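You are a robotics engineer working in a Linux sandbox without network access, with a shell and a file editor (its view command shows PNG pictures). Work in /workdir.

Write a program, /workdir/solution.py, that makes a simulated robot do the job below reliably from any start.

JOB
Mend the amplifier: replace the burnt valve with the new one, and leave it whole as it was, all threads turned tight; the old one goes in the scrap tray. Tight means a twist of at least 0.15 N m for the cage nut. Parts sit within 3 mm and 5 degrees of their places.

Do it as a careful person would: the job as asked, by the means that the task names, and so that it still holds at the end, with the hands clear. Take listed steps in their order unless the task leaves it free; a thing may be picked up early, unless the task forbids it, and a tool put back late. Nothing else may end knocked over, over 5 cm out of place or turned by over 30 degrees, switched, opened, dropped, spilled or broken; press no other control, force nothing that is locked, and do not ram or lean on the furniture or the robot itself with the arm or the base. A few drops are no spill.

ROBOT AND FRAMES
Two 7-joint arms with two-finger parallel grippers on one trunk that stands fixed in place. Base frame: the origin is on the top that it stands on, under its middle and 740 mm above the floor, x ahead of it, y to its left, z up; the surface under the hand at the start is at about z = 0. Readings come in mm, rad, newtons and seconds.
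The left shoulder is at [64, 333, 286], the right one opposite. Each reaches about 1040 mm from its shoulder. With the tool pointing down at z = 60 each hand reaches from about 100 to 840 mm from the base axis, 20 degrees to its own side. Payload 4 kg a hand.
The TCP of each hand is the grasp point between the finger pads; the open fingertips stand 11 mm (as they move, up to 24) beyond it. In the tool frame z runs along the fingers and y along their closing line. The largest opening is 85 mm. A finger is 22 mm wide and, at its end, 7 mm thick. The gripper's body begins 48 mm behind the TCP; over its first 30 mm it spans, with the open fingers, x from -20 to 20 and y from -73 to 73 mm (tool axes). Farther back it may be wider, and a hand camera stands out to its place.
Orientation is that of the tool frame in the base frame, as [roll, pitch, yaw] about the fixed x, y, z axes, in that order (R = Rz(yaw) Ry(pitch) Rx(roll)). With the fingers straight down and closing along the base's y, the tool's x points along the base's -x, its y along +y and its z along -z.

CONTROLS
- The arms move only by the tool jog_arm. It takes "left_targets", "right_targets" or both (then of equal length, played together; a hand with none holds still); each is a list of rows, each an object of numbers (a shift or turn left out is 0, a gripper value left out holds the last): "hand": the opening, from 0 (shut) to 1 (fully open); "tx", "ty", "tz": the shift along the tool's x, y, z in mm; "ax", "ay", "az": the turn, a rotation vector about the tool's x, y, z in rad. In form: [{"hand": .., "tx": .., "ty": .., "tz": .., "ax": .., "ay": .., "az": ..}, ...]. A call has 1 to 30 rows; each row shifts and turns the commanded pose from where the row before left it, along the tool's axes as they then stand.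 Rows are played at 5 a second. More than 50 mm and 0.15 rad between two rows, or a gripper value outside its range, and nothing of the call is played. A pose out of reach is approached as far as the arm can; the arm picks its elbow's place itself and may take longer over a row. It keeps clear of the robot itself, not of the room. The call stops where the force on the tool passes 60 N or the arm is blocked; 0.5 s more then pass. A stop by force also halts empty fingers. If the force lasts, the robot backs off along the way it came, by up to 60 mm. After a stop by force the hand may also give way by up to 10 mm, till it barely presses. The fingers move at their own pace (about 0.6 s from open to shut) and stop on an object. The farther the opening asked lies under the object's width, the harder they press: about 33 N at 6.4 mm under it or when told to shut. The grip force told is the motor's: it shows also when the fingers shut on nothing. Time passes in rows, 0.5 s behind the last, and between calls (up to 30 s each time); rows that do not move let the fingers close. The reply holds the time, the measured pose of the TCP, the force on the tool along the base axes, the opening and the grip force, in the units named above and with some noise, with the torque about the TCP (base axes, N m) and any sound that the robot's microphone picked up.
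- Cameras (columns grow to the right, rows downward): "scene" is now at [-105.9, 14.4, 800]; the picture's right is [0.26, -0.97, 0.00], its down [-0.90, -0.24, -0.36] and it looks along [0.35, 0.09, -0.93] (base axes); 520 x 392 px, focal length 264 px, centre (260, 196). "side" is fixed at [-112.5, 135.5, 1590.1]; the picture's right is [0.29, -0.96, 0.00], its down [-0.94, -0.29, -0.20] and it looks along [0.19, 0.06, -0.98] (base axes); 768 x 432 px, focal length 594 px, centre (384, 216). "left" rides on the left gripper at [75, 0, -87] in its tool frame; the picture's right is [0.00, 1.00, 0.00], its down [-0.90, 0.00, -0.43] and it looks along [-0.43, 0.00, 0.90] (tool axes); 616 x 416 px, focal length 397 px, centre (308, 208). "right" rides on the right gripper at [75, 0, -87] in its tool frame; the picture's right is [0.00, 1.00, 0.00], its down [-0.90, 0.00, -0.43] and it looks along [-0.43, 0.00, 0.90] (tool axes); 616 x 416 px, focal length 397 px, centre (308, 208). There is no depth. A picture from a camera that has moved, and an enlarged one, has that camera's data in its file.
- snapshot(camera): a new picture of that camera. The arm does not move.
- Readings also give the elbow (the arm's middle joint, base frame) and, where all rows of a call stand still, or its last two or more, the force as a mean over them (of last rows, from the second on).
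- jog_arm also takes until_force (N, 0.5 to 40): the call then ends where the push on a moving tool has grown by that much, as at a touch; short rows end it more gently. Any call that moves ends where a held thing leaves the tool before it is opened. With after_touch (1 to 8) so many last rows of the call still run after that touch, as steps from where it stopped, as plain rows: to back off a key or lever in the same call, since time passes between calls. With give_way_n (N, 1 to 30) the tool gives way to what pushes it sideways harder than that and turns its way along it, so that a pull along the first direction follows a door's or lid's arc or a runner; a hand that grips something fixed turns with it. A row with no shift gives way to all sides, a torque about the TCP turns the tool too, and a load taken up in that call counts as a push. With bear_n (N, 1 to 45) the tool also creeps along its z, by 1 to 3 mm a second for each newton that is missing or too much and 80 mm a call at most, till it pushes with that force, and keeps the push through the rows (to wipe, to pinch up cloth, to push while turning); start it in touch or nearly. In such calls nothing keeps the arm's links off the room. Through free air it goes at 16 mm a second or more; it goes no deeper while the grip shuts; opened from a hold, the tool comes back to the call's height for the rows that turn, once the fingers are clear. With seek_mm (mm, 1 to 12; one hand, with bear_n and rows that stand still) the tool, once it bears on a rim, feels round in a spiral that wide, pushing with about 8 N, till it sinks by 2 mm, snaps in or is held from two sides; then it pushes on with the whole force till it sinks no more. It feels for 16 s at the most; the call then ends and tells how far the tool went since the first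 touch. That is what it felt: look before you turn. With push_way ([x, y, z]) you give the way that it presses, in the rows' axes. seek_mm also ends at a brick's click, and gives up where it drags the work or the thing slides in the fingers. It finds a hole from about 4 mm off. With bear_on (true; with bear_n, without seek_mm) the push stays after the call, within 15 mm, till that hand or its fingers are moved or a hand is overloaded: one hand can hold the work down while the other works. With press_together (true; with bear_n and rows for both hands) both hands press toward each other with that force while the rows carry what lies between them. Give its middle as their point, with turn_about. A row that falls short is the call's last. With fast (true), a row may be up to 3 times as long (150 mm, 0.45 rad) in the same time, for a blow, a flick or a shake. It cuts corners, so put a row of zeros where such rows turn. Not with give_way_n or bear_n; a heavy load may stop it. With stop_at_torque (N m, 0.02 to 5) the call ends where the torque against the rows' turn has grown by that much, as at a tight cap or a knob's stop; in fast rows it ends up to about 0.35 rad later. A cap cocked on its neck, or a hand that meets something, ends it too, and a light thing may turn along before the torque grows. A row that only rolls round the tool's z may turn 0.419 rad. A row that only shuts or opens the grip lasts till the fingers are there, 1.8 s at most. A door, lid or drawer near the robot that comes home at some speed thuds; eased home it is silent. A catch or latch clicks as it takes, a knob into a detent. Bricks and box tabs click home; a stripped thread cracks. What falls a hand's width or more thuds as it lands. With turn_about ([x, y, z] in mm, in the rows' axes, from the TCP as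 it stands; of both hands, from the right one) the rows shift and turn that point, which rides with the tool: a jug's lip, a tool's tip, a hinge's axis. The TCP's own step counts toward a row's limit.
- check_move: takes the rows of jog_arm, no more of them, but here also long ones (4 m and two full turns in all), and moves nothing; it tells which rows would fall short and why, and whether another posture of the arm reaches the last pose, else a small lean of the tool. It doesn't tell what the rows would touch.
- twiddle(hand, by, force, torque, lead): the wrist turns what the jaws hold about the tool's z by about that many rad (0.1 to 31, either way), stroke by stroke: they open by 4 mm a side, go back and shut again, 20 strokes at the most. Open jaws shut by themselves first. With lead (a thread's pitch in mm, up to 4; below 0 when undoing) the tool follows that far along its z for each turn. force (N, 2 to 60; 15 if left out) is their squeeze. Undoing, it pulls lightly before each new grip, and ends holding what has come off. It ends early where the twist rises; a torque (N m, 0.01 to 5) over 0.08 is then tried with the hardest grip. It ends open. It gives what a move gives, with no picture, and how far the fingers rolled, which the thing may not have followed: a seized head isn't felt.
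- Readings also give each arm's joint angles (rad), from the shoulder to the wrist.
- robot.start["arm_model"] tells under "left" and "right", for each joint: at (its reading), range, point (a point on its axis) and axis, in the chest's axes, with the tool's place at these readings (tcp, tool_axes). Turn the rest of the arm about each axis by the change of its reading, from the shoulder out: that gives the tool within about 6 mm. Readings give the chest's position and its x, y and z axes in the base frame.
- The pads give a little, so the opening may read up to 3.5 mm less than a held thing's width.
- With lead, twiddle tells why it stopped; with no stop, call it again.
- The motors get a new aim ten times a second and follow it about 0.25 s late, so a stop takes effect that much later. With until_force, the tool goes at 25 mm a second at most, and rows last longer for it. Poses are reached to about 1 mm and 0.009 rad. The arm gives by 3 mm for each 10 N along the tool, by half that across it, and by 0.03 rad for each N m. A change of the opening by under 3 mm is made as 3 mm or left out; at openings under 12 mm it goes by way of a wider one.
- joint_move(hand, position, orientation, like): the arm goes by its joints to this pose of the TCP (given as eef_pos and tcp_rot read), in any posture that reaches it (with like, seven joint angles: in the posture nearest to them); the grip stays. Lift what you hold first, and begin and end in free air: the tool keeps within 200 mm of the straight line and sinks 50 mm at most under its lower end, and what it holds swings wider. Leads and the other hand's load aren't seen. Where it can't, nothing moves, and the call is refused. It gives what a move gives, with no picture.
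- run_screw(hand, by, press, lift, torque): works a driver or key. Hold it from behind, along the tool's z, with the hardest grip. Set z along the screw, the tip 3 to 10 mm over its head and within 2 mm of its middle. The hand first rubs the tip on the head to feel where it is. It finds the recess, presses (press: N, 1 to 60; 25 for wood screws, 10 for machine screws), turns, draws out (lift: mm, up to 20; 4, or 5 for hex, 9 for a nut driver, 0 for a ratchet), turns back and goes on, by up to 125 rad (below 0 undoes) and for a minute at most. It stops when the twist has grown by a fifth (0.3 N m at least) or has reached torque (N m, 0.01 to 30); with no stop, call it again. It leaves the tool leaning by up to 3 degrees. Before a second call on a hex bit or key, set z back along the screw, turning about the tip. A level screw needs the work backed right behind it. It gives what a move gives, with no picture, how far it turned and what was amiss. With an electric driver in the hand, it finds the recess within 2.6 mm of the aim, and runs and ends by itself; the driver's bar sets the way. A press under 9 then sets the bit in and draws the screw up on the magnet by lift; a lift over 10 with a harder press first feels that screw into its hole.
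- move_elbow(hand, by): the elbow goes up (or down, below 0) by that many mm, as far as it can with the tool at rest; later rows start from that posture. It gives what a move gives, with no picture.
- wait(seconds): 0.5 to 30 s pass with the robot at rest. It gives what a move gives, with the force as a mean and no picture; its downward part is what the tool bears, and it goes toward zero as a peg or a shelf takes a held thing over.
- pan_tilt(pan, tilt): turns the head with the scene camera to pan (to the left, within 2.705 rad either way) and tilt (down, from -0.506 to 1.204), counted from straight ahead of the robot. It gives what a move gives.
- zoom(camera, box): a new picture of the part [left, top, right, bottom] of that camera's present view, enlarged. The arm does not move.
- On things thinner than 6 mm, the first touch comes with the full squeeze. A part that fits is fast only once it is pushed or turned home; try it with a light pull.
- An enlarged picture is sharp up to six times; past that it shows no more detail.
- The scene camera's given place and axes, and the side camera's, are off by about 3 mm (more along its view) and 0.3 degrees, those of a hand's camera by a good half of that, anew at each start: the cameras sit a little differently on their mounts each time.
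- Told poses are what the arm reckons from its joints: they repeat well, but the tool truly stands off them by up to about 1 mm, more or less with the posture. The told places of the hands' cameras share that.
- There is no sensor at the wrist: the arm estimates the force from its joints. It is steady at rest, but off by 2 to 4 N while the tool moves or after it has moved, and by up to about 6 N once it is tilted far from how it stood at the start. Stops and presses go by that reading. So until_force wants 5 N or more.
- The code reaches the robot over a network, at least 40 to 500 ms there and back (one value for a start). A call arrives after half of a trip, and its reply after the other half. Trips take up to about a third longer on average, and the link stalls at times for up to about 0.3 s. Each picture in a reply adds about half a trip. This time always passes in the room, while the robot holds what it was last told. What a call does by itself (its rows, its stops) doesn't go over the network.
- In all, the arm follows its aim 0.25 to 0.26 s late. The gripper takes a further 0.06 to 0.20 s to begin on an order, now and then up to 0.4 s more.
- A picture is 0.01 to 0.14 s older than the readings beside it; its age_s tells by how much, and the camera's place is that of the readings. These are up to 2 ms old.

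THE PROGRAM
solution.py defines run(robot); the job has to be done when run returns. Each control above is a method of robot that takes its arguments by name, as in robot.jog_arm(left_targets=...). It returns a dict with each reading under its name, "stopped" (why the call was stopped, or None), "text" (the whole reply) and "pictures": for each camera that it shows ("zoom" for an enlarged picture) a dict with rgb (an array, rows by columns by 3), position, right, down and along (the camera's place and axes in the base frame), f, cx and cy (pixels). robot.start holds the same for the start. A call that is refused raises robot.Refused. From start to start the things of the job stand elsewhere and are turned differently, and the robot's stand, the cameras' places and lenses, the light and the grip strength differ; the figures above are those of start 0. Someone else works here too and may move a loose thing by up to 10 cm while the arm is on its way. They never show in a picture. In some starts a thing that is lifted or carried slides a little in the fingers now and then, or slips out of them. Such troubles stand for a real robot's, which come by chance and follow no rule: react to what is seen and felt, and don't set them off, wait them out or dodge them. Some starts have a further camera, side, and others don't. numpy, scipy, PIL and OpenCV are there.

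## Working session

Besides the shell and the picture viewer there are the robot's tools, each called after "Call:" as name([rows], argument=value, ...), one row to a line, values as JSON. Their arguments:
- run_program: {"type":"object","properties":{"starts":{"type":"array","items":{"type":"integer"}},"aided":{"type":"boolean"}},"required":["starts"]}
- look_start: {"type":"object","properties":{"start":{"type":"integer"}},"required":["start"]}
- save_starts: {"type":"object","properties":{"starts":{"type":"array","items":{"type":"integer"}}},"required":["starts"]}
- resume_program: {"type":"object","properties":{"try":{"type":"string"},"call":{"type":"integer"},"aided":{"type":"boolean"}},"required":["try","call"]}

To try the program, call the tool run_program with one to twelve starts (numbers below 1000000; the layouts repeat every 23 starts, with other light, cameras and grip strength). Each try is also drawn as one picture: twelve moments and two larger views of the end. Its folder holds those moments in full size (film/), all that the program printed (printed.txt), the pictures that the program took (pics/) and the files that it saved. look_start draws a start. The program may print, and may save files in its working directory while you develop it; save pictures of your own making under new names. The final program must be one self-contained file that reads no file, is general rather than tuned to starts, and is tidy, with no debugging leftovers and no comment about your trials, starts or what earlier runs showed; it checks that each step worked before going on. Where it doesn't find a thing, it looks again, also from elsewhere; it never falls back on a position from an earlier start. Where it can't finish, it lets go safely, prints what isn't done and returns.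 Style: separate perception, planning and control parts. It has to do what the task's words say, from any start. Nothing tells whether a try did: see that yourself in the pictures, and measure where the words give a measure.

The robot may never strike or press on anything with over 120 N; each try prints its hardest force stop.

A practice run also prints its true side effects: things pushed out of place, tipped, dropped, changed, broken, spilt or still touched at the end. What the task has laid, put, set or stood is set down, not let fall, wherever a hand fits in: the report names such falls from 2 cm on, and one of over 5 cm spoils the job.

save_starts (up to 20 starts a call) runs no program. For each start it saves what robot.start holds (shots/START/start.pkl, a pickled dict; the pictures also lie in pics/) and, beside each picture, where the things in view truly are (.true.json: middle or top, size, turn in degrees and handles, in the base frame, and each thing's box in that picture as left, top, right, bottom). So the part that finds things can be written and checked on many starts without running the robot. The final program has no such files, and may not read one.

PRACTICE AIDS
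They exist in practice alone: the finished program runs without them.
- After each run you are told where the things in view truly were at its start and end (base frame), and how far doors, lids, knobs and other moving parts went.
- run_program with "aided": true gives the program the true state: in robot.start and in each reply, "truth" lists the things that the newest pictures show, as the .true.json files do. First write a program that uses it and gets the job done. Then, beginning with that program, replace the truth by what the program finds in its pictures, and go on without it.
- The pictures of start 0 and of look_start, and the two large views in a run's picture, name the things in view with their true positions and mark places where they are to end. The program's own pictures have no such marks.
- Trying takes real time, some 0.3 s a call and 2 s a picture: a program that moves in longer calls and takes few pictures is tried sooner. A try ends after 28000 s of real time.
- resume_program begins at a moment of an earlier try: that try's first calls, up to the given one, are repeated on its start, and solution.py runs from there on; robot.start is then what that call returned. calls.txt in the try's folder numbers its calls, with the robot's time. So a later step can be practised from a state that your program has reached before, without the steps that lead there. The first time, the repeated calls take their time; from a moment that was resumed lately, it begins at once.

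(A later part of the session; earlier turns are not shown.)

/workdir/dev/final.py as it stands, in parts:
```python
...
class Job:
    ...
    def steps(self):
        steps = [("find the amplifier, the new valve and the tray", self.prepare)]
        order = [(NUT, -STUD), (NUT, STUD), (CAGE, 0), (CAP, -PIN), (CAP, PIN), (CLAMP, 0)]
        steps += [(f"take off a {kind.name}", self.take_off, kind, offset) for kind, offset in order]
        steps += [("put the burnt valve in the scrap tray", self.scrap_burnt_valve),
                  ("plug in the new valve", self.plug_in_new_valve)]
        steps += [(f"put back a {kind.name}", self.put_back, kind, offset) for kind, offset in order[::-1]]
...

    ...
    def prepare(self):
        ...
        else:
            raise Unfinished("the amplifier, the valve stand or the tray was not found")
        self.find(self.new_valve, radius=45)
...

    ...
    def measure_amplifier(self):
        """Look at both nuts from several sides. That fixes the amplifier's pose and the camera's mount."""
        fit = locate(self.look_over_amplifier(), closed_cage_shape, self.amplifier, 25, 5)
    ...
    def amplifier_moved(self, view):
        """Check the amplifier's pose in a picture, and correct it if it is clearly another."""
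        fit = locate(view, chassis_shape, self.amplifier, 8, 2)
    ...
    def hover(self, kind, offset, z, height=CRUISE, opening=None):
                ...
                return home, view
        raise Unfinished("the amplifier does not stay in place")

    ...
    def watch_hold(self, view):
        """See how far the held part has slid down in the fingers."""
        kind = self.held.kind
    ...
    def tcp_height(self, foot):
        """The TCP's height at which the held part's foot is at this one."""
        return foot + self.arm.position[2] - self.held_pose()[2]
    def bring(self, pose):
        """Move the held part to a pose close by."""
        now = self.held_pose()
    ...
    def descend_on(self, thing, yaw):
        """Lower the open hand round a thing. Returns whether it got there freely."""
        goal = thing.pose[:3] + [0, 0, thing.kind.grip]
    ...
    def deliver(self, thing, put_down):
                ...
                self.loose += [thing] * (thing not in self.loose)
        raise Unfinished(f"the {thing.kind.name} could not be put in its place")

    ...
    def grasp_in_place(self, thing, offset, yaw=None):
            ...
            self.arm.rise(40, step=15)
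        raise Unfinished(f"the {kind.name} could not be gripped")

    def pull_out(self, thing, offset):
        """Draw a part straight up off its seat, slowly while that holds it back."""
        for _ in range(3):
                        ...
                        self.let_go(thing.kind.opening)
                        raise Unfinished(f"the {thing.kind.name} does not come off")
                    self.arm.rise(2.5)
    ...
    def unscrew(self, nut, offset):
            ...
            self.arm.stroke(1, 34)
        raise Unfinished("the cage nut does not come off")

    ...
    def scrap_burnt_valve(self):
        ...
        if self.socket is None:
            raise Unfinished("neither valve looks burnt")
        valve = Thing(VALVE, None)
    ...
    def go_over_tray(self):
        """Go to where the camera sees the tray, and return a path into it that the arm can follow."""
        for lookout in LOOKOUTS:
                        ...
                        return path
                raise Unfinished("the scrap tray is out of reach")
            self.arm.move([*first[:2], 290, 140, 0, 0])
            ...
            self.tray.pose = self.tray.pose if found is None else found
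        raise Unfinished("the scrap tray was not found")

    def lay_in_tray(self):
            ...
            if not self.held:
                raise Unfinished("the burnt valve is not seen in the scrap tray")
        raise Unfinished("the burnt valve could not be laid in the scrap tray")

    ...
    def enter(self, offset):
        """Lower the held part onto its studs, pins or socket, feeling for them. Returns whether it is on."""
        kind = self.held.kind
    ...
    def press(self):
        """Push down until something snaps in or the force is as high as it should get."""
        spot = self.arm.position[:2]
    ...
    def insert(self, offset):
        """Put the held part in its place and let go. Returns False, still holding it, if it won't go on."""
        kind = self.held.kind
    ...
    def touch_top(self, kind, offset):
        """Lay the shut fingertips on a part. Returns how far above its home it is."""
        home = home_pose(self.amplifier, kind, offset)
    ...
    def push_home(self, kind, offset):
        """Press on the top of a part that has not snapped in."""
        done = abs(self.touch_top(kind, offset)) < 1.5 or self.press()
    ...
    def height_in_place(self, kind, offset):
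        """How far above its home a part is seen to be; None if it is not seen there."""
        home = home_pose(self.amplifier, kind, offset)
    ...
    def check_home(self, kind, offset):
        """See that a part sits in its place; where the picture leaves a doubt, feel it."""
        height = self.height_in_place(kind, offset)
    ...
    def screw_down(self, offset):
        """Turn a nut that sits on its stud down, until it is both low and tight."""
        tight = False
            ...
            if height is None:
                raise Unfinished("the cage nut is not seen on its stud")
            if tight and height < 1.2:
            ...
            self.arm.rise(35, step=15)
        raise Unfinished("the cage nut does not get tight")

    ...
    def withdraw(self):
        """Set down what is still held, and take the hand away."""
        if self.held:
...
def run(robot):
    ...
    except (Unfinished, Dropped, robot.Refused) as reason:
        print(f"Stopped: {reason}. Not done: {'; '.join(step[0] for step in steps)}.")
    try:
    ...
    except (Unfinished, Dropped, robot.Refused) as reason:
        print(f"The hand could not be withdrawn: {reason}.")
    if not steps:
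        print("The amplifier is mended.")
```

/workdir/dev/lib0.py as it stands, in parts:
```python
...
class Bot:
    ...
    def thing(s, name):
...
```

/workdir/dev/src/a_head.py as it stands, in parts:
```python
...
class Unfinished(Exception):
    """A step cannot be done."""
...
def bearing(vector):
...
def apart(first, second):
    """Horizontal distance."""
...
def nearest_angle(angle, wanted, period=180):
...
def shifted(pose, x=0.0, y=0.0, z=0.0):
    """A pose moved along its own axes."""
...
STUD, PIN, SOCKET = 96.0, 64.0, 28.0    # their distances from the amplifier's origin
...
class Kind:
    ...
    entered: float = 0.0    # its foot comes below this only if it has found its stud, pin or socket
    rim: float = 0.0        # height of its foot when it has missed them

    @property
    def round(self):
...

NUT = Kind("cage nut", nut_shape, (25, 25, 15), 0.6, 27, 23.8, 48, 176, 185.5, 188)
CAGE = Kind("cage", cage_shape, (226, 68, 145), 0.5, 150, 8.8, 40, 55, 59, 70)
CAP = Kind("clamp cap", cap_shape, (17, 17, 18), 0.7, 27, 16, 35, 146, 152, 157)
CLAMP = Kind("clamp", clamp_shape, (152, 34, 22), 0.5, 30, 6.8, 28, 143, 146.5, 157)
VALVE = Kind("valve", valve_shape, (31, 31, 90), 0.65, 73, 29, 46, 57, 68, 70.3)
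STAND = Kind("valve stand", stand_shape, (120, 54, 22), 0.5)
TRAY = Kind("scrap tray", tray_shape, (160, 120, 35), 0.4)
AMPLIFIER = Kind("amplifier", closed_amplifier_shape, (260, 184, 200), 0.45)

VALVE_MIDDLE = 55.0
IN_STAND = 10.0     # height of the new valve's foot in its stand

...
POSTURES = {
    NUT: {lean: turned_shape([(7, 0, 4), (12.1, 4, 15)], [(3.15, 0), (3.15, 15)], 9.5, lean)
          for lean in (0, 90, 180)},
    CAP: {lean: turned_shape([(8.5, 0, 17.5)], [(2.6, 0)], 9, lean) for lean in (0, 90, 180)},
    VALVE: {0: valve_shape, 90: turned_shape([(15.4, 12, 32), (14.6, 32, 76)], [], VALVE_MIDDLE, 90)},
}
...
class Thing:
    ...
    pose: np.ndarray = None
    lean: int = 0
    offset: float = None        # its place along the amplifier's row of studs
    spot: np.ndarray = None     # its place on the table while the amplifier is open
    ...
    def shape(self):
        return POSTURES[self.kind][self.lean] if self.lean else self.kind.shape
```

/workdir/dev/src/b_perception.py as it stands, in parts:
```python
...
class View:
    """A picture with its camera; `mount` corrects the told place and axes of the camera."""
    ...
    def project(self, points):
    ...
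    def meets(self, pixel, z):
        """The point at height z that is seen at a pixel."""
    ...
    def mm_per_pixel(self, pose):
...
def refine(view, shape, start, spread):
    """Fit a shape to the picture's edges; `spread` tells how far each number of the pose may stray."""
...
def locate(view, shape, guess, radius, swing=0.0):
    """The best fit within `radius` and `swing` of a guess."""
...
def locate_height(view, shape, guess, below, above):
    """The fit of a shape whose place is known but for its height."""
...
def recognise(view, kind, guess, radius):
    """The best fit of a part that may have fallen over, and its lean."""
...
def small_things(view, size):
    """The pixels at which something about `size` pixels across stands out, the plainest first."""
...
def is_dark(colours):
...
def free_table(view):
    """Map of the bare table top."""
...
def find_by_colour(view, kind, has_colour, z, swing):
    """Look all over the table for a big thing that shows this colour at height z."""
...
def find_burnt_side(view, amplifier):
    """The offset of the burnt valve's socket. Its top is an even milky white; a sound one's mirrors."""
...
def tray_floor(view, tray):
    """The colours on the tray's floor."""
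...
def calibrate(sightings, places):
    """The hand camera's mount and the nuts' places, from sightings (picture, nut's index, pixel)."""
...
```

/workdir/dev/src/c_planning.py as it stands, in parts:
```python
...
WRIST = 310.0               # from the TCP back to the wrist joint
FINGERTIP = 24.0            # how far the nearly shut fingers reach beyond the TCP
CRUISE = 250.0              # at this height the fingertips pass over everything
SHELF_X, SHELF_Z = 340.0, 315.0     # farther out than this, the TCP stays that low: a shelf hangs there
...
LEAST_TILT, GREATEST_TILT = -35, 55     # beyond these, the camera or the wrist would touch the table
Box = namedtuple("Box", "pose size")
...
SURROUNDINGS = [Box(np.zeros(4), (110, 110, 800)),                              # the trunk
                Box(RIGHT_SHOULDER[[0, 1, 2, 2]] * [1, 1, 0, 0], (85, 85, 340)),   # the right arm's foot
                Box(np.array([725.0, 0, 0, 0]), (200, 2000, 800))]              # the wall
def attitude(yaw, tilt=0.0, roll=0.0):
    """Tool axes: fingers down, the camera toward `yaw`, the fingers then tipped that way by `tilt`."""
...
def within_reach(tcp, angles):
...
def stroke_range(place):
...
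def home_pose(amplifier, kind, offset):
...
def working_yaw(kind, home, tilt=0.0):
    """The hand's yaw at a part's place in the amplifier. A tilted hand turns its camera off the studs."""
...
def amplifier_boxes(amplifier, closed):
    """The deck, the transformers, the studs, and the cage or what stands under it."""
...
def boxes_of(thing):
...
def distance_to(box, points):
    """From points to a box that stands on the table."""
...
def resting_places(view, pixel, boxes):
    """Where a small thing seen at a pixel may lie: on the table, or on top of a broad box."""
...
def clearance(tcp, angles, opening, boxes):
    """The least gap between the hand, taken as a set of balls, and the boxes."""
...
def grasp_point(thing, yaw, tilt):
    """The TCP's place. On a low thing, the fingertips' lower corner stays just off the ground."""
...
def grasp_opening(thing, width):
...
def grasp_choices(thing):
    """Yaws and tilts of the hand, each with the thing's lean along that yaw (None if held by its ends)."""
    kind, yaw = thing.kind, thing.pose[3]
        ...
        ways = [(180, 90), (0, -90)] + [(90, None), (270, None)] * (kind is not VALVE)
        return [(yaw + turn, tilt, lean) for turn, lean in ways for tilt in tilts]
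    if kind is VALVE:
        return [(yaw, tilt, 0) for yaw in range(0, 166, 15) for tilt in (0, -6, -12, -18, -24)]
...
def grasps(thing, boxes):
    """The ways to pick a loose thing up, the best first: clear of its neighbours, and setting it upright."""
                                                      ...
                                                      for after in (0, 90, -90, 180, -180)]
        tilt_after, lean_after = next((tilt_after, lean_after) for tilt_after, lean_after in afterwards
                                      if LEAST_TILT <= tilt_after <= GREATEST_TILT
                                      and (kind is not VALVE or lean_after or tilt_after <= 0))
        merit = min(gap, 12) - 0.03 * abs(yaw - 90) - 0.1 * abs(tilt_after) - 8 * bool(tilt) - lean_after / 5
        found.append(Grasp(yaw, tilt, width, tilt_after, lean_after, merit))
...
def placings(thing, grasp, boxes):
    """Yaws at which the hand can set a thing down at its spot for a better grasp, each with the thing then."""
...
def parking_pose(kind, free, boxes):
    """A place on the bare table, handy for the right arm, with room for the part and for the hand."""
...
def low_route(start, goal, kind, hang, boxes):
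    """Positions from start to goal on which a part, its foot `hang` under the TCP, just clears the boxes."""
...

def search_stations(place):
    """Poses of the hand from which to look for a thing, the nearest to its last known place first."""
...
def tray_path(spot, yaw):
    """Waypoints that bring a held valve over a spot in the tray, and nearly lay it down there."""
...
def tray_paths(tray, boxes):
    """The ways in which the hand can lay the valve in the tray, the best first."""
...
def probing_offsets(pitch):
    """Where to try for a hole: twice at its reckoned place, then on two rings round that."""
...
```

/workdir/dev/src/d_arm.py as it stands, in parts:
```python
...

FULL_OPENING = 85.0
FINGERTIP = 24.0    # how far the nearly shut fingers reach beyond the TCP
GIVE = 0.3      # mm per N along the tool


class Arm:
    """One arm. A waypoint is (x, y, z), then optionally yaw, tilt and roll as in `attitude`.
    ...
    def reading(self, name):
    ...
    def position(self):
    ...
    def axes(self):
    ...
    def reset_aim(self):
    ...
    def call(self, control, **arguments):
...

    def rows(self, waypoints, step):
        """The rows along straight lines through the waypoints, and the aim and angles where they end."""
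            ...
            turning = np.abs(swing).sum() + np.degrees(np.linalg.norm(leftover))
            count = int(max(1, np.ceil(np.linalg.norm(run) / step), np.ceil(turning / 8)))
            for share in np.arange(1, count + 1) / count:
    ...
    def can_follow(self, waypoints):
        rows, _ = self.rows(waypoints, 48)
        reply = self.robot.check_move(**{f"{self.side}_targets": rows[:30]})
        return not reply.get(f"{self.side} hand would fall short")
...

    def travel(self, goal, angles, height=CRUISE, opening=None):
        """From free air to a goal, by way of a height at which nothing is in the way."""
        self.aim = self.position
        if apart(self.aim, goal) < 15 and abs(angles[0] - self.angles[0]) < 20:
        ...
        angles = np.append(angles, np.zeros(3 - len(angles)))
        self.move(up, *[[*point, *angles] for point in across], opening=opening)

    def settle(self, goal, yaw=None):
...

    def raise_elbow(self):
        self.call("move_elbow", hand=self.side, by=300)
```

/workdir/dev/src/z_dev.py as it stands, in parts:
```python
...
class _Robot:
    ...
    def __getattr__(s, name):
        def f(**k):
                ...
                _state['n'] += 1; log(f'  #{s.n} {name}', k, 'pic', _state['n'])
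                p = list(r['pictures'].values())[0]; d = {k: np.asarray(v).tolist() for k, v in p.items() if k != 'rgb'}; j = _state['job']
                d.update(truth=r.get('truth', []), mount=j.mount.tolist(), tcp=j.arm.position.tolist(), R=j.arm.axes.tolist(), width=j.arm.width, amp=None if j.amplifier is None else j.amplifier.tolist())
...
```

```bash
cd /workdir && python3 - <<'EOF'
import re
def sub(path, old, new, count=1):
    s = open(path).read()
    assert s.count(old) >= 1, (path, old)
    open(path, 'w').write(s.replace(old, new, count))

H='dev/src/a_head.py'
sub(H, '''    rim: float = 0.0        # height of its foot when it has missed them
''', '''    rim: float = 0.0        # height of its foot when it has missed them
    middle: float = 0.0     # height over its foot of the point about which it is thought to tip
''')
sub(H, '176, 185.5, 188)', '176, 185.5, 188, 9.5)')
sub(H, '146, 152, 157)', '146, 152, 157, 9)')
sub(H, '57, 68, 70.3)', '57, 68, 70.3, 55)')
sub(H, '''VALVE_MIDDLE = 55.0
''', '')
sub(H, '(3.15, 15)], 9.5, lean)', '(3.15, 15)], NUT.middle, lean)')
sub(H, '[(2.6, 0)], 9, lean)', '[(2.6, 0)], CAP.middle, lean)')
sub(H, 'VALVE_MIDDLE, 90)', 'VALVE.middle, 90)')
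sub(H, '''    lean: int = 0
''', '''    lean: int = 0               # None while it is not known
''')
sub(H, '''        return POSTURES[self.kind][self.lean] if self.lean else self.kind.shape
''', '''        return POSTURES[self.kind][self.lean] if self.lean else self.kind.shape

    @property
    def middle(self):
        """From its pose up to its middle."""
        kind = self.kind
        return np.array([0, 0, {90: kind.size[0] / 2, 180: kind.size[2] - kind.middle}.get(self.lean, kind.middle)])
''')

P='dev/src/c_planning.py'
sub(P, '''FINGERTIP = 24.0 ''', '''CAMERA = np.array([75.0, 0.0, -87.0])   # in the tool's frame
FULL_OPENING = 85.0
FINGERTIP = 24.0 ''')
sub(P, '''        return [(yaw + turn, tilt, lean) for turn, lean in ways for tilt in tilts]
''', '''        return [(yaw + turn, tilt, lean) for turn, lean in ways for tilt in tilts + (70,) * (kind is VALVE)]
''')
sub(P, '''    """Yaws and tilts of the hand, each with the thing's lean along that yaw (None if held by its ends)."""''',
 '''    """Yaws and tilts of the hand, each with the thing's lean away from that yaw (None if held by its ends)."""''')
sub(P, '''        tilt_after, lean_after = next((tilt_after, lean_after) for tilt_after, lean_after in afterwards
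                                      if LEAST_TILT <= tilt_after <= GREATEST_TILT
                                      and (kind is not VALVE or lean_after or tilt_after <= 0))
''', '''        tilt_after, lean_after = next((tilt_after, lean_after) for tilt_after, lean_after in afterwards
                                      if (-24 <= tilt_after <= 0 or lean_after == 90 and tilt_after == tilt
                                          if kind is VALVE else LEAST_TILT <= tilt_after <= GREATEST_TILT))
''')
sub(P, '''def search_stations(place):''', '''def viewpoint(thing, boxes):
    """The nearest pose over a thing in which the open hand is clear and its camera sees the thing, if any."""
    for z in np.arange(thing.pose[2] + thing.kind.grip + 90, SHELF_Z, 40):
        for yaw in (90, 45, 135, 0) if thing.kind.round else (nearest_angle(thing.pose[3], 90),):
            tcp = np.array([*thing.pose[:2], z])
            sight = np.linspace(thing.pose[:3] + [0, 0, 20], tcp + attitude(yaw) @ CAMERA, 16)
            if (within_reach(tcp, [yaw]) and clearance(tcp, [yaw], FULL_OPENING, boxes) > 12
                    and all(distance_to(box, sight).min() > 0 for box in boxes)):
                return np.append(tcp, yaw)
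    return None


def search_stations(place):''')

A='dev/src/d_arm.py'
sub(A, '''FULL_OPENING = 85.0
FINGERTIP = 24.0    # how far the nearly shut fingers reach beyond the TCP
GIVE = 0.3      # mm per N along the tool
''', '''GIVE = 0.3      # mm per N along the tool
RESTS = {"left": ([220, 560, 430], 220, [0.7, -0.43, 1.06, 1.56, 0.38, 1.79, 2.84]),    # place, yaw and posture
         "right": ([300, -150, 330], 90, [0.66, 0.0, 0.0, 1.8, 0.0, 1.4, 0.9])}
''')
sub(A, '''    def rows(self, waypoints, step):''', '''    def rows(self, waypoints, step, turn_step=8):''')
sub(A, 'np.ceil(turning / 8)', 'np.ceil(turning / turn_step)')
sub(A, '''        rows, _ = self.rows(waypoints, 48)
''', '''        rows, _ = self.rows(waypoints, 150, 25)
''')
sub(A, '''    def travel(self, goal, angles, height=CRUISE, opening=None):
        """From free air to a goal, by way of a height at which nothing is in the way."""
''', '''    def way_to(self, goal, angles, height=CRUISE):
        """Waypoints from free air to a goal, by way of a height at which nothing is in the way."""
''')
sub(A, '''        self.move(up, *[[*point, *angles] for point in across], opening=opening)
''', '''        return [up] + [[*point, *angles] for point in across]

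    def travel(self, goal, angles, height=CRUISE, opening=None):
        self.move(*self.way_to(goal, angles, height), opening=opening)
''')
sub(A, '''    def raise_elbow(self):
        self.call("move_elbow", hand=self.side, by=300)
''', '''    def swing_to_rest(self):
        place, yaw, posture = RESTS[self.side]
        self.call("joint_move", hand=self.side, position=place, like=posture,
                  orientation=Rotation.from_matrix(attitude(yaw)).as_euler("xyz").tolist())
        self.reset_aim()

    def unwind(self):
        """If the upper arm has rolled far over, go to the rest and take up the plain posture there."""
        if abs(self.reading("joint angles")[2]) > 0.9:
            place, yaw, _ = RESTS[self.side]
            self.travel(place, [yaw], height=290)
            self.call("move_elbow", hand=self.side, by=300)
            self.swing_to_rest()
''')
EOF
cat > dev/src/e_job.py <<'EOF'
# ======================================================================================================
# Control: the job
# ======================================================================================================

LOOKOUTS = (([300, -60, 430], -0.1), ([270, -300, 400], 0.15), ([290, 30, 430], -0.35))   # hand and head
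NUT_TORQUE = 0.25
PRESS_LIMIT = 48.0


class Job:
    def __init__(self, robot):
        self.robot = robot
        self.arm = Arm(robot, "right")
        self.mount = np.zeros(6)
        self.amplifier = self.free = None
        self.cage, self.clamp = Thing(CAGE, offset=0), Thing(CLAMP, offset=0)
        self.parts = [Thing(NUT, offset=-STUD), Thing(NUT, offset=STUD), self.cage,
                      Thing(CAP, offset=-PIN), Thing(CAP, offset=PIN), self.clamp]
        self.tray, self.burnt_valve, self.new_valve = Thing(TRAY), Thing(VALVE), Thing(VALVE)
        self.loose = []         # things that are neither in the amplifier nor in the hand
        self.held = None
        self.lever = None       # from the TCP to the held thing's middle, in the tool's frame
        self.twist = 0.0        # the held thing's yaw less the hand's
        self.slant = 0.0        # the hand's tilt at which the held thing is level

    def steps(self):
        return ([("find the amplifier, the new valve and the tray", self.prepare)]
                + [(f"take off a {part.kind.name}", self.take_off, part) for part in self.parts]
                + [("put the burnt valve in the scrap tray", self.scrap_burnt_valve),
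                   ("plug in the new valve", self.put_in, self.new_valve)]
                + [(f"put back a {part.kind.name}", self.put_in, part) for part in self.parts[::-1]])

    def home(self, thing):
        return home_pose(self.amplifier, thing.kind, thing.offset)

    def boxes(self, but=None):
        closed = self.cage not in self.loose and self.cage is not self.held
        things = [box for thing in self.loose if thing is not but for box in boxes_of(thing)]
        return SURROUNDINGS + amplifier_boxes(self.amplifier, closed) + things

    def choose_spot(self, thing):
        """Choose a place on the table for a thing, other than those chosen so far."""
        taken = [Box(part.spot, part.kind.size) for part in {thing, *self.parts} if part.spot is not None]
        thing.spot = parking_pose(thing.kind, self.free, self.boxes(but=thing) + taken)

    # ---- Looking ----

    def look(self):
        return View(self.robot.snapshot(camera="right")["pictures"]["right"], self.mount)

    def zoom(self, view, place, radius):
        pixel, half = view.project(place[:3]), radius / view.mm_per_pixel(place)
        box = np.clip([pixel - half, pixel + half], 0, view.size).astype(int).ravel().tolist()
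        return View(self.robot.zoom(camera="right", box=box)["pictures"]["zoom"], self.mount)

    def look_from_head(self, lookout):
        place, pan = lookout
        self.arm.travel(place, [120], height=place[2])
        self.robot.pan_tilt(pan=pan, tilt=1.2)
        return View(self.robot.snapshot(camera="scene")["pictures"]["scene"])

    def look_over_amplifier(self):
        self.arm.travel(shifted(self.amplifier, 35, z=290)[:3], self.amplifier[3:], opening=FULL_OPENING)
        return self.look()

    def prepare(self):
        left = Arm(self.robot, "left")
        for arm in (left, self.arm):
            arm.move([min(arm.aim[0], 300), *arm.aim[1:]])
        left.swing_to_rest()
        if not any(self.survey(self.look_from_head(lookout)) and self.measure_amplifier() for lookout in LOOKOUTS):
            raise Unfinished("the amplifier, the valve stand or the tray was not found")
        self.find(self.new_valve, radius=45)
        for part in sorted(self.parts, key=lambda part: -part.kind.size[0]):
            part.pose = self.home(part)
            self.choose_spot(part)

    def survey(self, view):
        amplifier = find_by_colour(view, AMPLIFIER, is_dark, 130, 180)
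        tray = find_by_colour(view, TRAY, is_orange, 20, 90)
        stand = find_by_colour(view, STAND, is_wood, 22, 90)
        if amplifier is None or tray is None or stand is None:
            return False
        self.amplifier, self.free = amplifier, free_table(view)
        self.tray.pose, self.new_valve.pose = tray, stand + [0, 0, IN_STAND, 0]
        self.loose = [self.tray, Thing(STAND, stand), self.new_valve]
        return True

    def measure_amplifier(self):
        """Look at both nuts from several sides. That fixes the amplifier's pose and the camera's mount."""
        fit = locate(self.look_over_amplifier(), closed_cage_shape, self.amplifier, 25, 5)
        if fit.support < 0.3:
            return False
        sightings, places = [], [home_pose(fit.pose, NUT, offset) for offset in (STUD, -STUD)]
        for index, place in enumerate(places):
            low, high = stroke_range(place)
            for z, yaw in ((265, working_yaw(NUT, place)), (245, high), (218, low)):
                self.arm.travel([*place[:2], z], [yaw], opening=FULL_OPENING if z > 230 else 55)
                view = self.look()
                nut = locate(view, nut_shape, place, 8)
                if nut.support < 0.45:
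                    return False
                bore = refine(view, bore_shape, nut.pose, [3, 3, 0, 0]).pose
                sightings.append((view.picture, index, view.project(bore[:3] + [0, 0, 15])))
        self.mount, (first, second) = calibrate(sightings, [place[:2] for place in places])
        self.amplifier = np.array([*(first + second) / 2, 0, bearing(first - second)])
        return abs(apart(first, second) - 2 * STUD) < 1.5

    def amplifier_moved(self, view):
        """Check the amplifier's pose in a picture, and correct it if it is clearly another."""
        fit = locate(view, chassis_shape, self.amplifier, 8, 2)
        if fit.support < 0.38:
            fit = locate(view, chassis_shape, self.amplifier, 120, 25)
        moved = fit.support > 0.5 and (apart(fit.pose, self.amplifier) > 2.5
                                       or abs(fit.pose[3] - self.amplifier[3]) > 1.2)
        if moved:
            self.amplifier = fit.pose
        return moved

    def hover(self, thing, foot):
        """Go over a part's home, as high as when its foot is held at `foot`. Returns the picture from there."""
        kind = thing.kind
        for _ in range(4):
            home = self.home(thing)
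            if self.held:
                self.carry([*home[:2], foot], working_yaw(kind, home, self.slant))
            else:
                self.arm.travel([*home[:2], foot + kind.grip], [working_yaw(kind, home)], opening=kind.opening)
            view = self.look()
            if not self.amplifier_moved(view):
                return view
        raise Unfinished("the amplifier does not stay in place")

    def height_in_place(self, thing, view):
        """How far above its home a part is seen to be; None if it is not seen there."""
        kind = thing.kind
        fit = locate_height(view, kind.shape, self.home(thing), 3, kind.rim - kind.home + 1)
        return fit.pose[2] - kind.home if fit.support >= 0.7 * kind.support else None

    def seen_in_place(self, thing, radius):
        """Correct a thing's pose by a new picture. Returns whether it is seen within a radius of it."""
        swing = 15 if thing.lean == 90 else 0 if thing.kind.round else 2 + radius / 3
        fit = locate(self.look(), thing.shape, thing.pose, radius, swing)
        seen = fit.support >= 0.85 * needed_support(thing.kind, thing.lean)
        if seen:
            thing.pose = fit.pose
        return seen

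    def identify(self, thing, view, guess, radius, others):
        """Take a thing's pose and lean from a picture. Returns whether it is seen, and not at the other places."""
        fit, lean = recognise(view, thing.kind, guess, radius)
        seen = fit.support >= needed_support(thing.kind, lean) and all(apart(fit.pose, at) > 12 for at in others)
        if seen:
            thing.pose, thing.lean = fit.pose, lean
        return seen

    def look_at(self, thing, radius, others):
        """Go close to where a thing is thought to be. Returns whether it is there."""
        pose = viewpoint(thing, self.boxes(but=thing))
        if pose is None or not self.arm.can_follow(self.arm.way_to(pose[:3], pose[3:])):
            return False
        self.arm.travel(pose[:3], pose[3:], opening=FULL_OPENING)
        return (thing.lean == 0 and self.seen_in_place(thing, radius)
                or self.identify(thing, self.look(), thing.pose, 20, others))

    def search(self, thing, view, others):
        """Look for a thing anywhere in a picture. Returns whether it seems to be there."""
        kind = thing.kind
        if not kind.round:
            return self.identify(thing, view, np.append(view.meets(view.centre, 0), 90), 150, others)
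        boxes = self.boxes(but=thing)
        places = [place for pixel in small_things(view, kind.size[0]) for place in resting_places(view, pixel, boxes)
                  if all(apart(place, at) > 15 for at in others)]
        radius = kind.size[2] / 2 + 4
        return any(self.identify(thing, self.zoom(view, place, 2 * radius + 25), place, radius, others)
                   for place in likeliest(view, kind, places, radius))

    def find(self, thing, radius=12):
        """Look for a loose thing where it was last, and then all over the table."""
        others = [other.pose if other in self.loose else self.home(other) for other in self.parts
                  if other is not thing and other.kind.round]
        if self.look_at(thing, radius, others):
            return
        for *place, yaw in search_stations(thing.pose):
            self.arm.unwind()
            if self.arm.can_follow(self.arm.way_to(place, [yaw])):
                self.arm.travel(place, [yaw], opening=FULL_OPENING)
                if self.search(thing, self.look(), others):
                    if self.look_at(thing, radius, others):
                        return
                    others.append(thing.pose)
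        raise Unfinished(f"the {thing.kind.name} was not found")

    # ---- Holding ----

    def held_pose(self):
        foot = self.arm.position + self.arm.axes @ self.lever - self.held.middle
        return np.append(foot, self.arm.yaw + self.twist)

    def note_hold(self, pose):
        self.lever = self.arm.axes.T @ (pose[:3] + self.held.middle - self.arm.position)
        self.twist = nearest_angle(pose[3] - self.arm.yaw, 0, 360 if self.held.lean else 180)

    def watch_hold(self, view):
        """See how far the held part has slid down in the fingers."""
        fit = locate_height(view, self.held.shape, self.held_pose(), 12, 4)
        if fit.support >= 0.8 * self.held.kind.support:
            self.note_hold(fit.pose)

    def tcp_height(self, foot):
        """The TCP's height at which the held part's foot is at this one."""
        return foot + self.arm.position[2] - self.held_pose()[2]

    def way_to_carry(self, foot, yaw):
        """Waypoints that bring the held part's foot to a place. A small part is kept low, in case it slips."""
        arm, kind = self.arm, self.held.kind
        hang = self.held.middle - attitude(yaw, self.slant) @ self.lever
        if kind in (CAGE, VALVE) or self.slant or arm.angles[1] or (kind is CLAMP and abs(arm.yaw - 90) > 30):
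            return arm.way_to(foot[:3] + hang, [yaw, self.slant], max(CRUISE, 212 + hang[2]))
        points = low_route(arm.position, foot[:3] + hang, kind, hang[2], self.boxes())
        return [*np.column_stack([points, np.linspace(arm.angles[0], yaw, len(points))]), foot[:3] + hang]

    def carry(self, foot, yaw):
        self.arm.move(*self.way_to_carry(foot, yaw), step=25)

    def bring(self, pose):
        """Move the held part to a pose close by."""
        now = self.held_pose()
        turn = None if self.held.kind.round else self.arm.yaw + nearest_angle(pose[3] - now[3], 0)
        self.arm.settle(self.arm.position + pose[:3] - now[:3], turn)

    def take_hold(self, thing, width):
        """Shut the fingers. Returns whether the thing, of this width, is between them."""
        opening = self.arm.width
        self.arm.grip(0)
        if abs(self.arm.width - width) > 2.5:
            self.arm.grip(opening)
            return False
        self.held, self.arm.held_width, self.slant = thing, self.arm.width, self.arm.angles[1]
        self.note_hold(thing.pose)
        return True

    def let_go(self, opening):
        self.arm.unload()
        self.held = None
        self.arm.grip(opening)

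    def descend_on(self, thing, yaw=None):
        """Lower the open hand round a thing. Returns whether it got there freely."""
        goal = grasp_point(thing, *self.arm.angles[:2])
        self.arm.settle(goal + [0, 0, 30], yaw)
        if self.arm.feel(goal[2], force=8, step=5) and self.arm.feel(goal[2], force=8):
            return False
        self.arm.settle(goal, yaw)
        return True

    def reach_for(self, thing):
        """Bring the open hand over a loose thing, for the best grasp that the arm can do. Returns that grasp."""
        for grasp in grasps(thing, self.boxes(but=thing))[:60]:
            tcp = grasp_point(thing, grasp.yaw, grasp.tilt)
            way = self.arm.way_to(tcp + [0, 0, 35], [grasp.yaw, grasp.tilt])
            if self.arm.can_follow(way + [tcp]):
                self.arm.move(*way, opening=grasp_opening(thing, grasp.width))
                return grasp
        raise Unfinished(f"the {thing.kind.name} lies where the hand cannot get at it")

    def grasp_loose(self, thing, grasp):
        """Take a thing that lies under the open hand, and lift it. Returns whether that worked."""
        if self.seen_in_place(thing, 12):
            yaw = None if thing.kind.round and thing.lean != 90 else nearest_angle(thing.pose[3], grasp.yaw, 90)
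            if self.descend_on(thing, yaw) and self.seen_in_place(thing, 3) and self.take_hold(thing, grasp.width):
                if self.seen_in_place(thing, 3) or thing.lean:
                    self.note_hold(thing.pose)
                    self.loose.remove(thing)
                    self.arm.rise(30, step=10)
                    return True
                self.let_go(grasp_opening(thing, grasp.width))
        self.arm.rise(60, step=20)
        return False

    def pick_up(self, thing):
        """Get a loose thing upright into the hand. One that has fallen over is turned, set down and taken anew."""
        for _ in range(8):
            self.arm.unwind()
            self.find(thing)
            grasp = self.reach_for(thing)
            if self.grasp_loose(thing, grasp):
                found = replace(thing)
                thing.lean, self.slant = grasp.lean_after, grasp.tilt_after
                if not thing.lean and (thing.kind is VALVE or not self.slant):
                    return
                self.set_right(thing, found, grasp)
        raise Unfinished(f"the {thing.kind.name} could not be picked up")

    def set_right(self, thing, found, grasp):
        """Set the held thing down so that the next grasp is a better one."""
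        for _ in range(3):
            options = [] if thing.spot is None else placings(replace(found, spot=thing.spot), grasp, self.boxes())
            for yaw, after in options:
                if self.arm.can_follow(self.way_to_carry(thing.spot, yaw)):
                    self.twist = after.pose[3] - yaw
                    self.set_down(thing, yaw)
                    thing.lean = None
                    return
            self.choose_spot(thing)
        raise Unfinished(f"the {thing.kind.name} could not be set upright")

    def set_down(self, thing, yaw=90):
        """Set the held thing on the table, at its spot or at another one if something is there."""
        for _ in range(4):
            self.carry(thing.spot[:3] + [0, 0, 30], yaw)
            self.watch_hold(self.look())
            touched = self.arm.feel(self.tcp_height(-8))
            if touched and self.held_pose()[2] > 4:
                touched = self.arm.feel(self.tcp_height(-8))
                self.watch_hold(self.look())
            if touched and self.held_pose()[2] < 8:
                thing.pose = self.held_pose() * [1, 1, 0, 1]
                self.let_go(grasp_opening(thing, self.arm.width))
                self.loose.append(thing)
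                self.arm.rise(40, step=15)
                return True
            self.arm.rise(30, step=10)
            self.choose_spot(thing)
        raise Unfinished(f"the {thing.kind.name} could not be set down")

    def note_drop(self, thing):
        """After a slip, see whether the part has landed on its seat; otherwise it is loose somewhere below."""
        thing.pose, self.held = self.held_pose() * [1, 1, 0, 1], None
        self.loose += [thing] * (thing not in self.loose)
        thing.lean = None
        if apart(thing.pose, self.home(thing)) < 15:
            height = self.height_in_place(thing, self.hover(thing, thing.kind.rim + 45))
            if height is not None:
                thing.pose, thing.lean = self.home(thing) + [0, 0, height, 0], 0
                self.loose.remove(thing)

    def deliver(self, thing, put_down):
        """Do `put_down` with the thing in the hand, fetching it first, and again if it slips out."""
        for _ in range(5):
            try:
                if thing in self.loose:
                    self.pick_up(thing)
                elif not self.held:
                    self.arm.unwind()
                    (self.unscrew if thing.kind is NUT else self.pull_out)(thing)
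                if put_down(thing):
                    return
                if thing.kind is not VALVE:
                    self.set_down(thing)
            except Dropped:
                self.note_drop(thing)
        raise Unfinished(f"the {thing.kind.name} could not be put in its place")

    # ---- Taking apart ----

    def grasp_in_place(self, thing, yaw=None):
        kind, foot = thing.kind, thing.pose[2]
        for _ in range(3):
            self.hover(thing, foot + 40)
            thing.pose = self.home(thing) + [0, 0, foot - kind.home, 0]
            if yaw is not None:
                self.arm.move([*self.arm.aim, yaw])
            if self.descend_on(thing, None if kind.round else thing.pose[3]) and self.take_hold(thing, kind.width):
                return
            self.arm.rise(40, step=15)
        raise Unfinished(f"the {kind.name} could not be gripped")

    def pull_out(self, thing):
        """Draw a part straight up off its seat, slowly while that holds it back."""
        self.grasp_in_place(thing)
        start = self.arm.position[2]
        while self.arm.position[2] < start + 8 or self.arm.push < -8:
            if self.arm.push < -PRESS_LIMIT or self.arm.aim[2] > start + 40:
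                self.arm.rise(GIVE * self.arm.push, step=2)
                self.let_go(thing.kind.opening)
                raise Unfinished(f"the {thing.kind.name} does not come off")
            self.arm.rise(2.5)
        self.arm.rise(25, step=10)

    def unscrew(self, nut):
        """Turn a nut up, half a turn a stroke, until a light pull takes it off."""
        self.grasp_in_place(nut, stroke_range(self.home(nut))[0])
        self.held = self.arm.held_width = None
        for batch, strokes in enumerate((round(13 - 2 * (nut.pose[2] - NUT.home)), 2, 2, 4, 6)):
            for count in range(strokes):
                self.arm.stroke(-1, 21 if count else 15, sink=0 if batch else -0.5)
                if count < strokes - 1:
                    self.arm.stroke(1, 34)
            height = self.arm.position[2]
            nut.pose[2] = height - NUT.grip
            if self.take_hold(nut, NUT.width) and not self.arm.feel(height + 14, force=7, step=2):
                return
            self.arm.settle([*nut.pose[:2], height])
            self.let_go(34)
            if strokes > 0:
                self.arm.stroke(1, 34)
        raise Unfinished("the cage nut does not come off")

    def take_off(self, part):
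        self.deliver(part, self.set_down)
        if not self.seen_in_place(part, 6):
            part.lean = None
            self.find(part)

    def scrap_burnt_valve(self):
        valve = self.burnt_valve
        self.arm.unwind()
        valve.offset = find_burnt_side(self.look_over_amplifier(), self.amplifier)
        for offset in (-SOCKET, SOCKET):
            if valve.offset is None:
                valve.offset = find_burnt_side(self.hover(Thing(VALVE, offset=offset), 187), self.amplifier)
        if valve.offset is None:
            raise Unfinished("neither valve looks burnt")
        valve.pose, self.new_valve.offset = self.home(valve), valve.offset
        self.deliver(valve, self.lay_in_tray)

    def tray_seen(self, radius, swing):
        fit = locate(self.look(), TRAY.shape, self.tray.pose, radius, swing)
        if fit.support >= TRAY.support:
            self.tray.pose = fit.pose
        return fit.support >= TRAY.support

    def go_over_tray(self):
        """Go to where the camera sees the tray, and return a path into it that the arm can follow."""
        for lookout in LOOKOUTS:
            paths = tray_paths(self.tray.pose, self.boxes(but=self.tray)) or [tray_path(self.tray.pose[:2], 160)]
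            first = paths[0][0]
            self.arm.travel([*first[:2], 290], [min(first[3], 140)])
            self.arm.move(first)
            if self.tray_seen(20, 8) or self.tray_seen(120, 45):
                for path in tray_paths(self.tray.pose, self.boxes(but=self.tray))[:20]:
                    if self.arm.can_follow(path):
                        return path
                raise Unfinished("the scrap tray is out of reach")
            self.arm.move([*first[:2], 290, 140, 0, 0])
            found = find_by_colour(self.look_from_head(lookout), TRAY, is_orange, 20, 90)
            self.tray.pose = self.tray.pose if found is None else found
        raise Unfinished("the scrap tray was not found")

    def lay_in_tray(self, _valve):
        for _ in range(4):
            above, tipped, near, down = self.go_over_tray()
            planned, lowest = self.tray.pose, down[2] + self.slant
            self.arm.move(above, tipped, near)
            landed = self.arm.feel(lowest)
            if landed and self.arm.position[2] > 62:
                landed = self.arm.feel(lowest)
            if landed and self.arm.position[2] < 68 and self.tray_seen(10, 4) and apart(planned, self.tray.pose) < 15:
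                self.let_go(VALVE.opening)
                self.arm.move(self.arm.aim - 30 * self.arm.aim_axes[:, 2] + [0, 0, 40], step=20)
            else:
                self.arm.rise(40, step=20)
            self.arm.move(tipped, above)
            inside = not self.held and is_dark(tray_floor(self.look(), self.tray.pose)).mean() > 0.06
            self.arm.move([*above[:2], 290, 140, 0, 0])
            if inside:
                return True
            if not self.held:
                raise Unfinished("the burnt valve is not seen in the scrap tray")
        raise Unfinished("the burnt valve could not be laid in the scrap tray")

    # ---- Putting together ----

    def enter(self, part):
        """Lower the held part onto its studs, pins or socket, feeling for them. Returns whether it is on."""
        kind = part.kind
        clear = {CAGE: 200, VALVE: 145}.get(kind, kind.rim + 25)
        view = self.hover(part, clear)
        self.watch_hold(view)
        home = self.home(part)
        if kind is VALVE:
            socket = locate(view, socket_shape, home, 3)
            home = socket.pose if socket.support > 0.6 else home
        self.bring(np.array([*home[:2], clear, home[3]]))
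        self.arm.feel(self.tcp_height(kind.rim + 8), force=8, step=5)
        self.arm.sounds.clear()
        for shift in probing_offsets(1.3 if kind is VALVE else 1.7):
            self.bring(np.array([*(home[:2] + shift), max(kind.rim, self.held_pose()[2]) + 5, home[3]]))
            touched = self.arm.feel(self.tcp_height(kind.home - 4), step=2)
            self.watch_hold(self.look())
            if touched and self.held_pose()[2] < kind.entered:
                return True
            self.arm.rise(max(kind.rim - self.held_pose()[2], 0) + 1, step=5)
        self.arm.rise(15, step=5)
        return False

    def press(self):
        """Push down until something snaps in or the force is as high as it should get."""
        spot = self.arm.position[:2]
        for _ in range(40):
            if self.arm.heard("snap") or self.arm.push > PRESS_LIMIT:
                break
            self.arm.move(self.arm.aim + [*0.6 * (spot - self.arm.position[:2]), -1.5])
        return self.arm.heard("snap")

    def insert(self, part):
        """Put the held part in its place and let go. Returns False, still holding it, if it won't go on."""
        kind = part.kind
        if not self.enter(part):
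            return False
        snapped = kind in (VALVE, CAP) and self.press()
        self.let_go(min(kind.opening, 42))
        self.arm.rise(35, step=15)
        if kind in (VALVE, CAP) and not snapped:
            self.push_home(part)
        return True

    def touch_top(self, part):
        """Lay the shut fingertips on a part. Returns how far above its home it is."""
        home = self.home(part)
        seated = home[2] + part.kind.size[2] + FINGERTIP
        self.arm.move([*home[:2], seated + 20, self.arm.angles[0], 0, 0])
        self.arm.grip(0)
        self.arm.settle([*home[:2], seated + 15])
        self.arm.feel(seated - 5, step=2)
        return self.arm.position[2] - seated

    def push_home(self, part):
        """Press on the top of a part that has not snapped in."""
        done = abs(self.touch_top(part)) < 1.5 or self.press()
        self.arm.rise(35, step=5)
        if not done:
            raise Unfinished(f"the {part.kind.name} does not snap in")

    def check_home(self, part):
        """See that a part sits in its place; where the picture leaves a doubt, feel it."""
        height = self.height_in_place(part, self.look())
        if height is None or abs(height) > 1.5:
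            height = self.touch_top(part)
            self.arm.rise(35, step=15)
        if abs(height) > 2.8:
            raise Unfinished(f"the {part.kind.name} does not sit in its place")

    def screw_down(self, nut):
        """Turn a nut that sits on its stud down, until it is both low and tight."""
        tight = False
        for _ in range(8):
            self.arm.unwind()
            height = self.height_in_place(nut, self.hover(nut, NUT.home + 35))
            if height is None:
                raise Unfinished("the cage nut is not seen on its stud")
            if tight and height < 1.2:
                return
            nut.pose = self.home(nut) + [0, 0, max(height - 0.5, 0), 0]
            low, high = stroke_range(nut.pose)
            self.arm.move([*self.arm.aim, low if tight else high])
            if not self.descend_on(nut):
                continue
            if tight:
                self.arm.stroke(-1, 15)
                self.arm.grip(34)
            for _ in range(int((height - 0.8) / 0.5)):
                if self.arm.stroke(1, 21, 0.5, stop_at_torque=0.45):
                    break
                self.arm.stroke(-1, 34)
            tight = self.arm.tighten(NUT_TORQUE)
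            self.arm.grip(NUT.opening)
            self.arm.rise(35, step=15)
        raise Unfinished("the cage nut does not get tight")

    def put_in(self, part):
        self.deliver(part, self.insert)
        if part.kind is NUT:
            self.screw_down(part)
        elif part.kind is not CAP:
            self.check_home(part)

    def withdraw(self):
        """Set down what is still held, and take the hand away."""
        if self.held:
            self.choose_spot(self.held)
            self.set_down(self.held)
        place, yaw, _ = RESTS["right"]
        self.arm.travel(place, [yaw], height=290, opening=FULL_OPENING)


def run(robot):
    job = Job(robot)
    steps = job.steps()
    try:
        while steps:
            _, action, *arguments = steps[0]
            action(*arguments)
            steps.pop(0)
    except (Unfinished, Dropped, robot.Refused) as reason:
        print(f"Stopped: {reason}. Not done: {'; '.join(step[0] for step in steps)}.")
    try:
        job.withdraw()
    except (Unfinished, Dropped, robot.Refused) as reason:
        print(f"The hand could not be withdrawn: {reason}.")
    if not steps:
        print("The amplifier is mended.")
EOF
cat dev/util.py dev/geo.py dev/crops.py dev/lg.sh | head -120; ls runs | tail -30
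```

```text
import numpy as np, cv2, json, pickle, glob
from PIL import Image
np.set_printoptions(precision=2, suppress=True, linewidth=200)
def load(path):
    base=path[:-4] if path.endswith('.png') else path
    d=json.load(open(base+'.json')); d['rgb']=np.array(Image.open(base+'.png').convert('RGB')); return d
def proj(p,X):
    X=np.asarray(X,float)-np.array(p['position'])
    z=X@np.array(p['along'])
    return np.stack([p['cx']+p['f']*(X@np.array(p['right']))/z, p['cy']+p['f']*(X@np.array(p['down']))/z],-1)
def ortho(p,z,x0,x1,y0,y1,res):
    xs=np.arange(x1,x0,-res); ys=np.arange(y1,y0,-res)
    X=np.stack([*np.meshgrid(xs,ys,indexing='ij'),np.full((len(xs),len(ys)),z)],-1)
    uv=(proj(p,X)-0.5).astype(np.float32)
    return cv2.remap(p['rgb'],uv[...,0],uv[...,1],cv2.INTER_LINEAR)
def sheet(ims,cols,out='/tmp/m.png'):
    h=max(i.shape[0] for i in ims); w=max(i.shape[1] for i in ims)
    W=np.zeros((h*((len(ims)+cols-1)//cols),w*cols,3),np.uint8)
    for k,i in enumerate(ims):
        if i.ndim==2: i=np.dstack([i]*3)
        W[h*(k//cols):h*(k//cols)+i.shape[0],w*(k%cols):w*(k%cols)+i.shape[1]]=i
    Image.fromarray(W).save(out)
from util import *
from per import *
CAL=json.load(open('cal.json'))
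def views(tag,runs='02[24]'):
    for f in sorted(glob.glob(f'../runs/{runs}_start*/s*_{tag}.png')):
        q=np.array(CAL[f.split('/')[2]]); p=load(f); v=View(p,q[:6]); v.name=f[8:-4]; v.p=p
        a,b=q[7:9],q[9:11]; v.amp=np.r_[(a+b)/2,0,bearing(b-a)]; v.tcp=np.array(p['tcp']); v.yaw=bearing(np.array(p['R'])[:,0])
        yield v
def truth(v,name,X=None):
    X=v.tcp if X is None else X
    c=[t for t in v.p['truth'] if t['name']==name and 'centre' in t]
    return min(c,key=lambda t:np.linalg.norm(np.array(t['centre'])[:2]-X[:2])) if c else None
def draw(v,shape,pose,half=None,size=300,centre=None):
    px,_=trace(v,visible_edges(v,shape,pose),pose)
    if half is None: k=size/v.size[0]; M=np.array([[k,0,0],[0,k,0]]); sz=(size,int(v.size[1]*k))
    else:
        u=(px.max(0)+px.min(0))/2 if centre is None else centre; k=size/2/half; M=np.array([[k,0,size/2-k*u[0]],[0,k,size/2-k*u[1]]]); sz=(size,size)
    im=cv2.warpAffine(v.picture['rgb'],M,sz,flags=cv2.INTER_CUBIC)
    for a in px@M[:,:2].T+M[:,2]: cv2.circle(im,tuple(int(x) for x in np.rint(a*8)),8,(255,0,255),-1,cv2.LINE_AA,3)
    return im
def fit_params(make,x0,data,reaches=(6,4,3,2,2),prior=3.,free=None):
    """data: [(view,pose)]; free: spread for per-view pose refinement"""
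    x=np.array(x0,float); data=[[v,np.array(p,float),np.array(p,float)] for v,p in data]
    for reach in reaches:
        A=[];B=[];tot=0
        for d in data:
            v=d[0]
            if free is not None: d[1]=refine(v,make(*x),d[1],free,d[2]).pose
            pose=d[1]
            px,nm=trace(v,visible_edges(v,make(*x),pose),pose); o=edge_offsets(v,px,nm,reach); ok=np.isfinite(o); tot+=len(o)
            J=np.stack([((trace(v,visible_edges(v,make(*(x+.05*u)),pose),pose)[0]-px)*nm).sum(1)/.05 for u in np.eye(len(x))],1)
            A.append(J[ok]);B.append(o[ok])
        A=np.vstack(A);B=np.concatenate(B); dx=np.zeros(len(x))
        for _ in range(8):
            w=1/(1+((B-A@dx)/(reach/3))**2); dx=np.linalg.solve((A.T*w)@A+np.eye(len(x))/prior**2,(A.T*w)@B)
        x+=dx
    return x,(np.abs(B-A@dx)<1).sum()/tot,[d[1] for d in data]
import sys,glob
from util import *
def crop(f,name,half=22,size=230,dz=0):
    p=load(f); c=[t for t in p['truth'] if t['name']==name]
    t=min(c,key=lambda t:np.linalg.norm(np.array(t['centre'])-p['tcp'])); X=np.array(t['centre'])+[0,0,dz]
    u=proj(p,X); s=p['f']/((X-p['position'])@np.array(p['along']))*half
    k=size/(2*s); M=np.array([[k,0,size/2-k*(u[0]-.5)],[0,k,size/2-k*(u[1]-.5)]])
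    return cv2.warpAffine(p['rgb'],M,(size,size),flags=cv2.INTER_CUBIC)
if __name__=='__main__':
    ims=[]
    for st in (14,3,7,21):
        d=f'../runs/024_start{st}/'
        for tag in ('nut_a','nut_b','nut_c','nut_d','cagenut_carried','cagenut_near','cagenut_grip','nut_tight'):
            g=sorted(glob.glob(d+f's*_{tag}.png'))
            ims.append(crop(g[-1],'cage nut',dz=4) if g else np.zeros((230,230,3),np.uint8))
    sheet(ims,8)
#!/bin/sh
# lg.sh run from to
sed -E 's/ q=\[[^]]*\]//; s/  +/ /g; s/jog_arm/j/; s/; the commanded pose.*(\[.heard)/ \1/; s/; the commanded pose.*//' /workdir/runs/$1/log.txt | cut -c1-${W:-190} | sed -n "${2:-1},${3:-\$}p"
022_start6
023_start6
023_start7
024_start11
024_start14
024_start16
024_start21
024_start3
024_start4
024_start5
024_start7
025_start37
026_start23
026_start24
026_start25
026_start26
026_start27
026_start28
027_start28
027_start29
027_start30
027_start31
027_start32
027_start33
027_start34
027_start35
027_start36
027_start38
027_start39
027_start40
```

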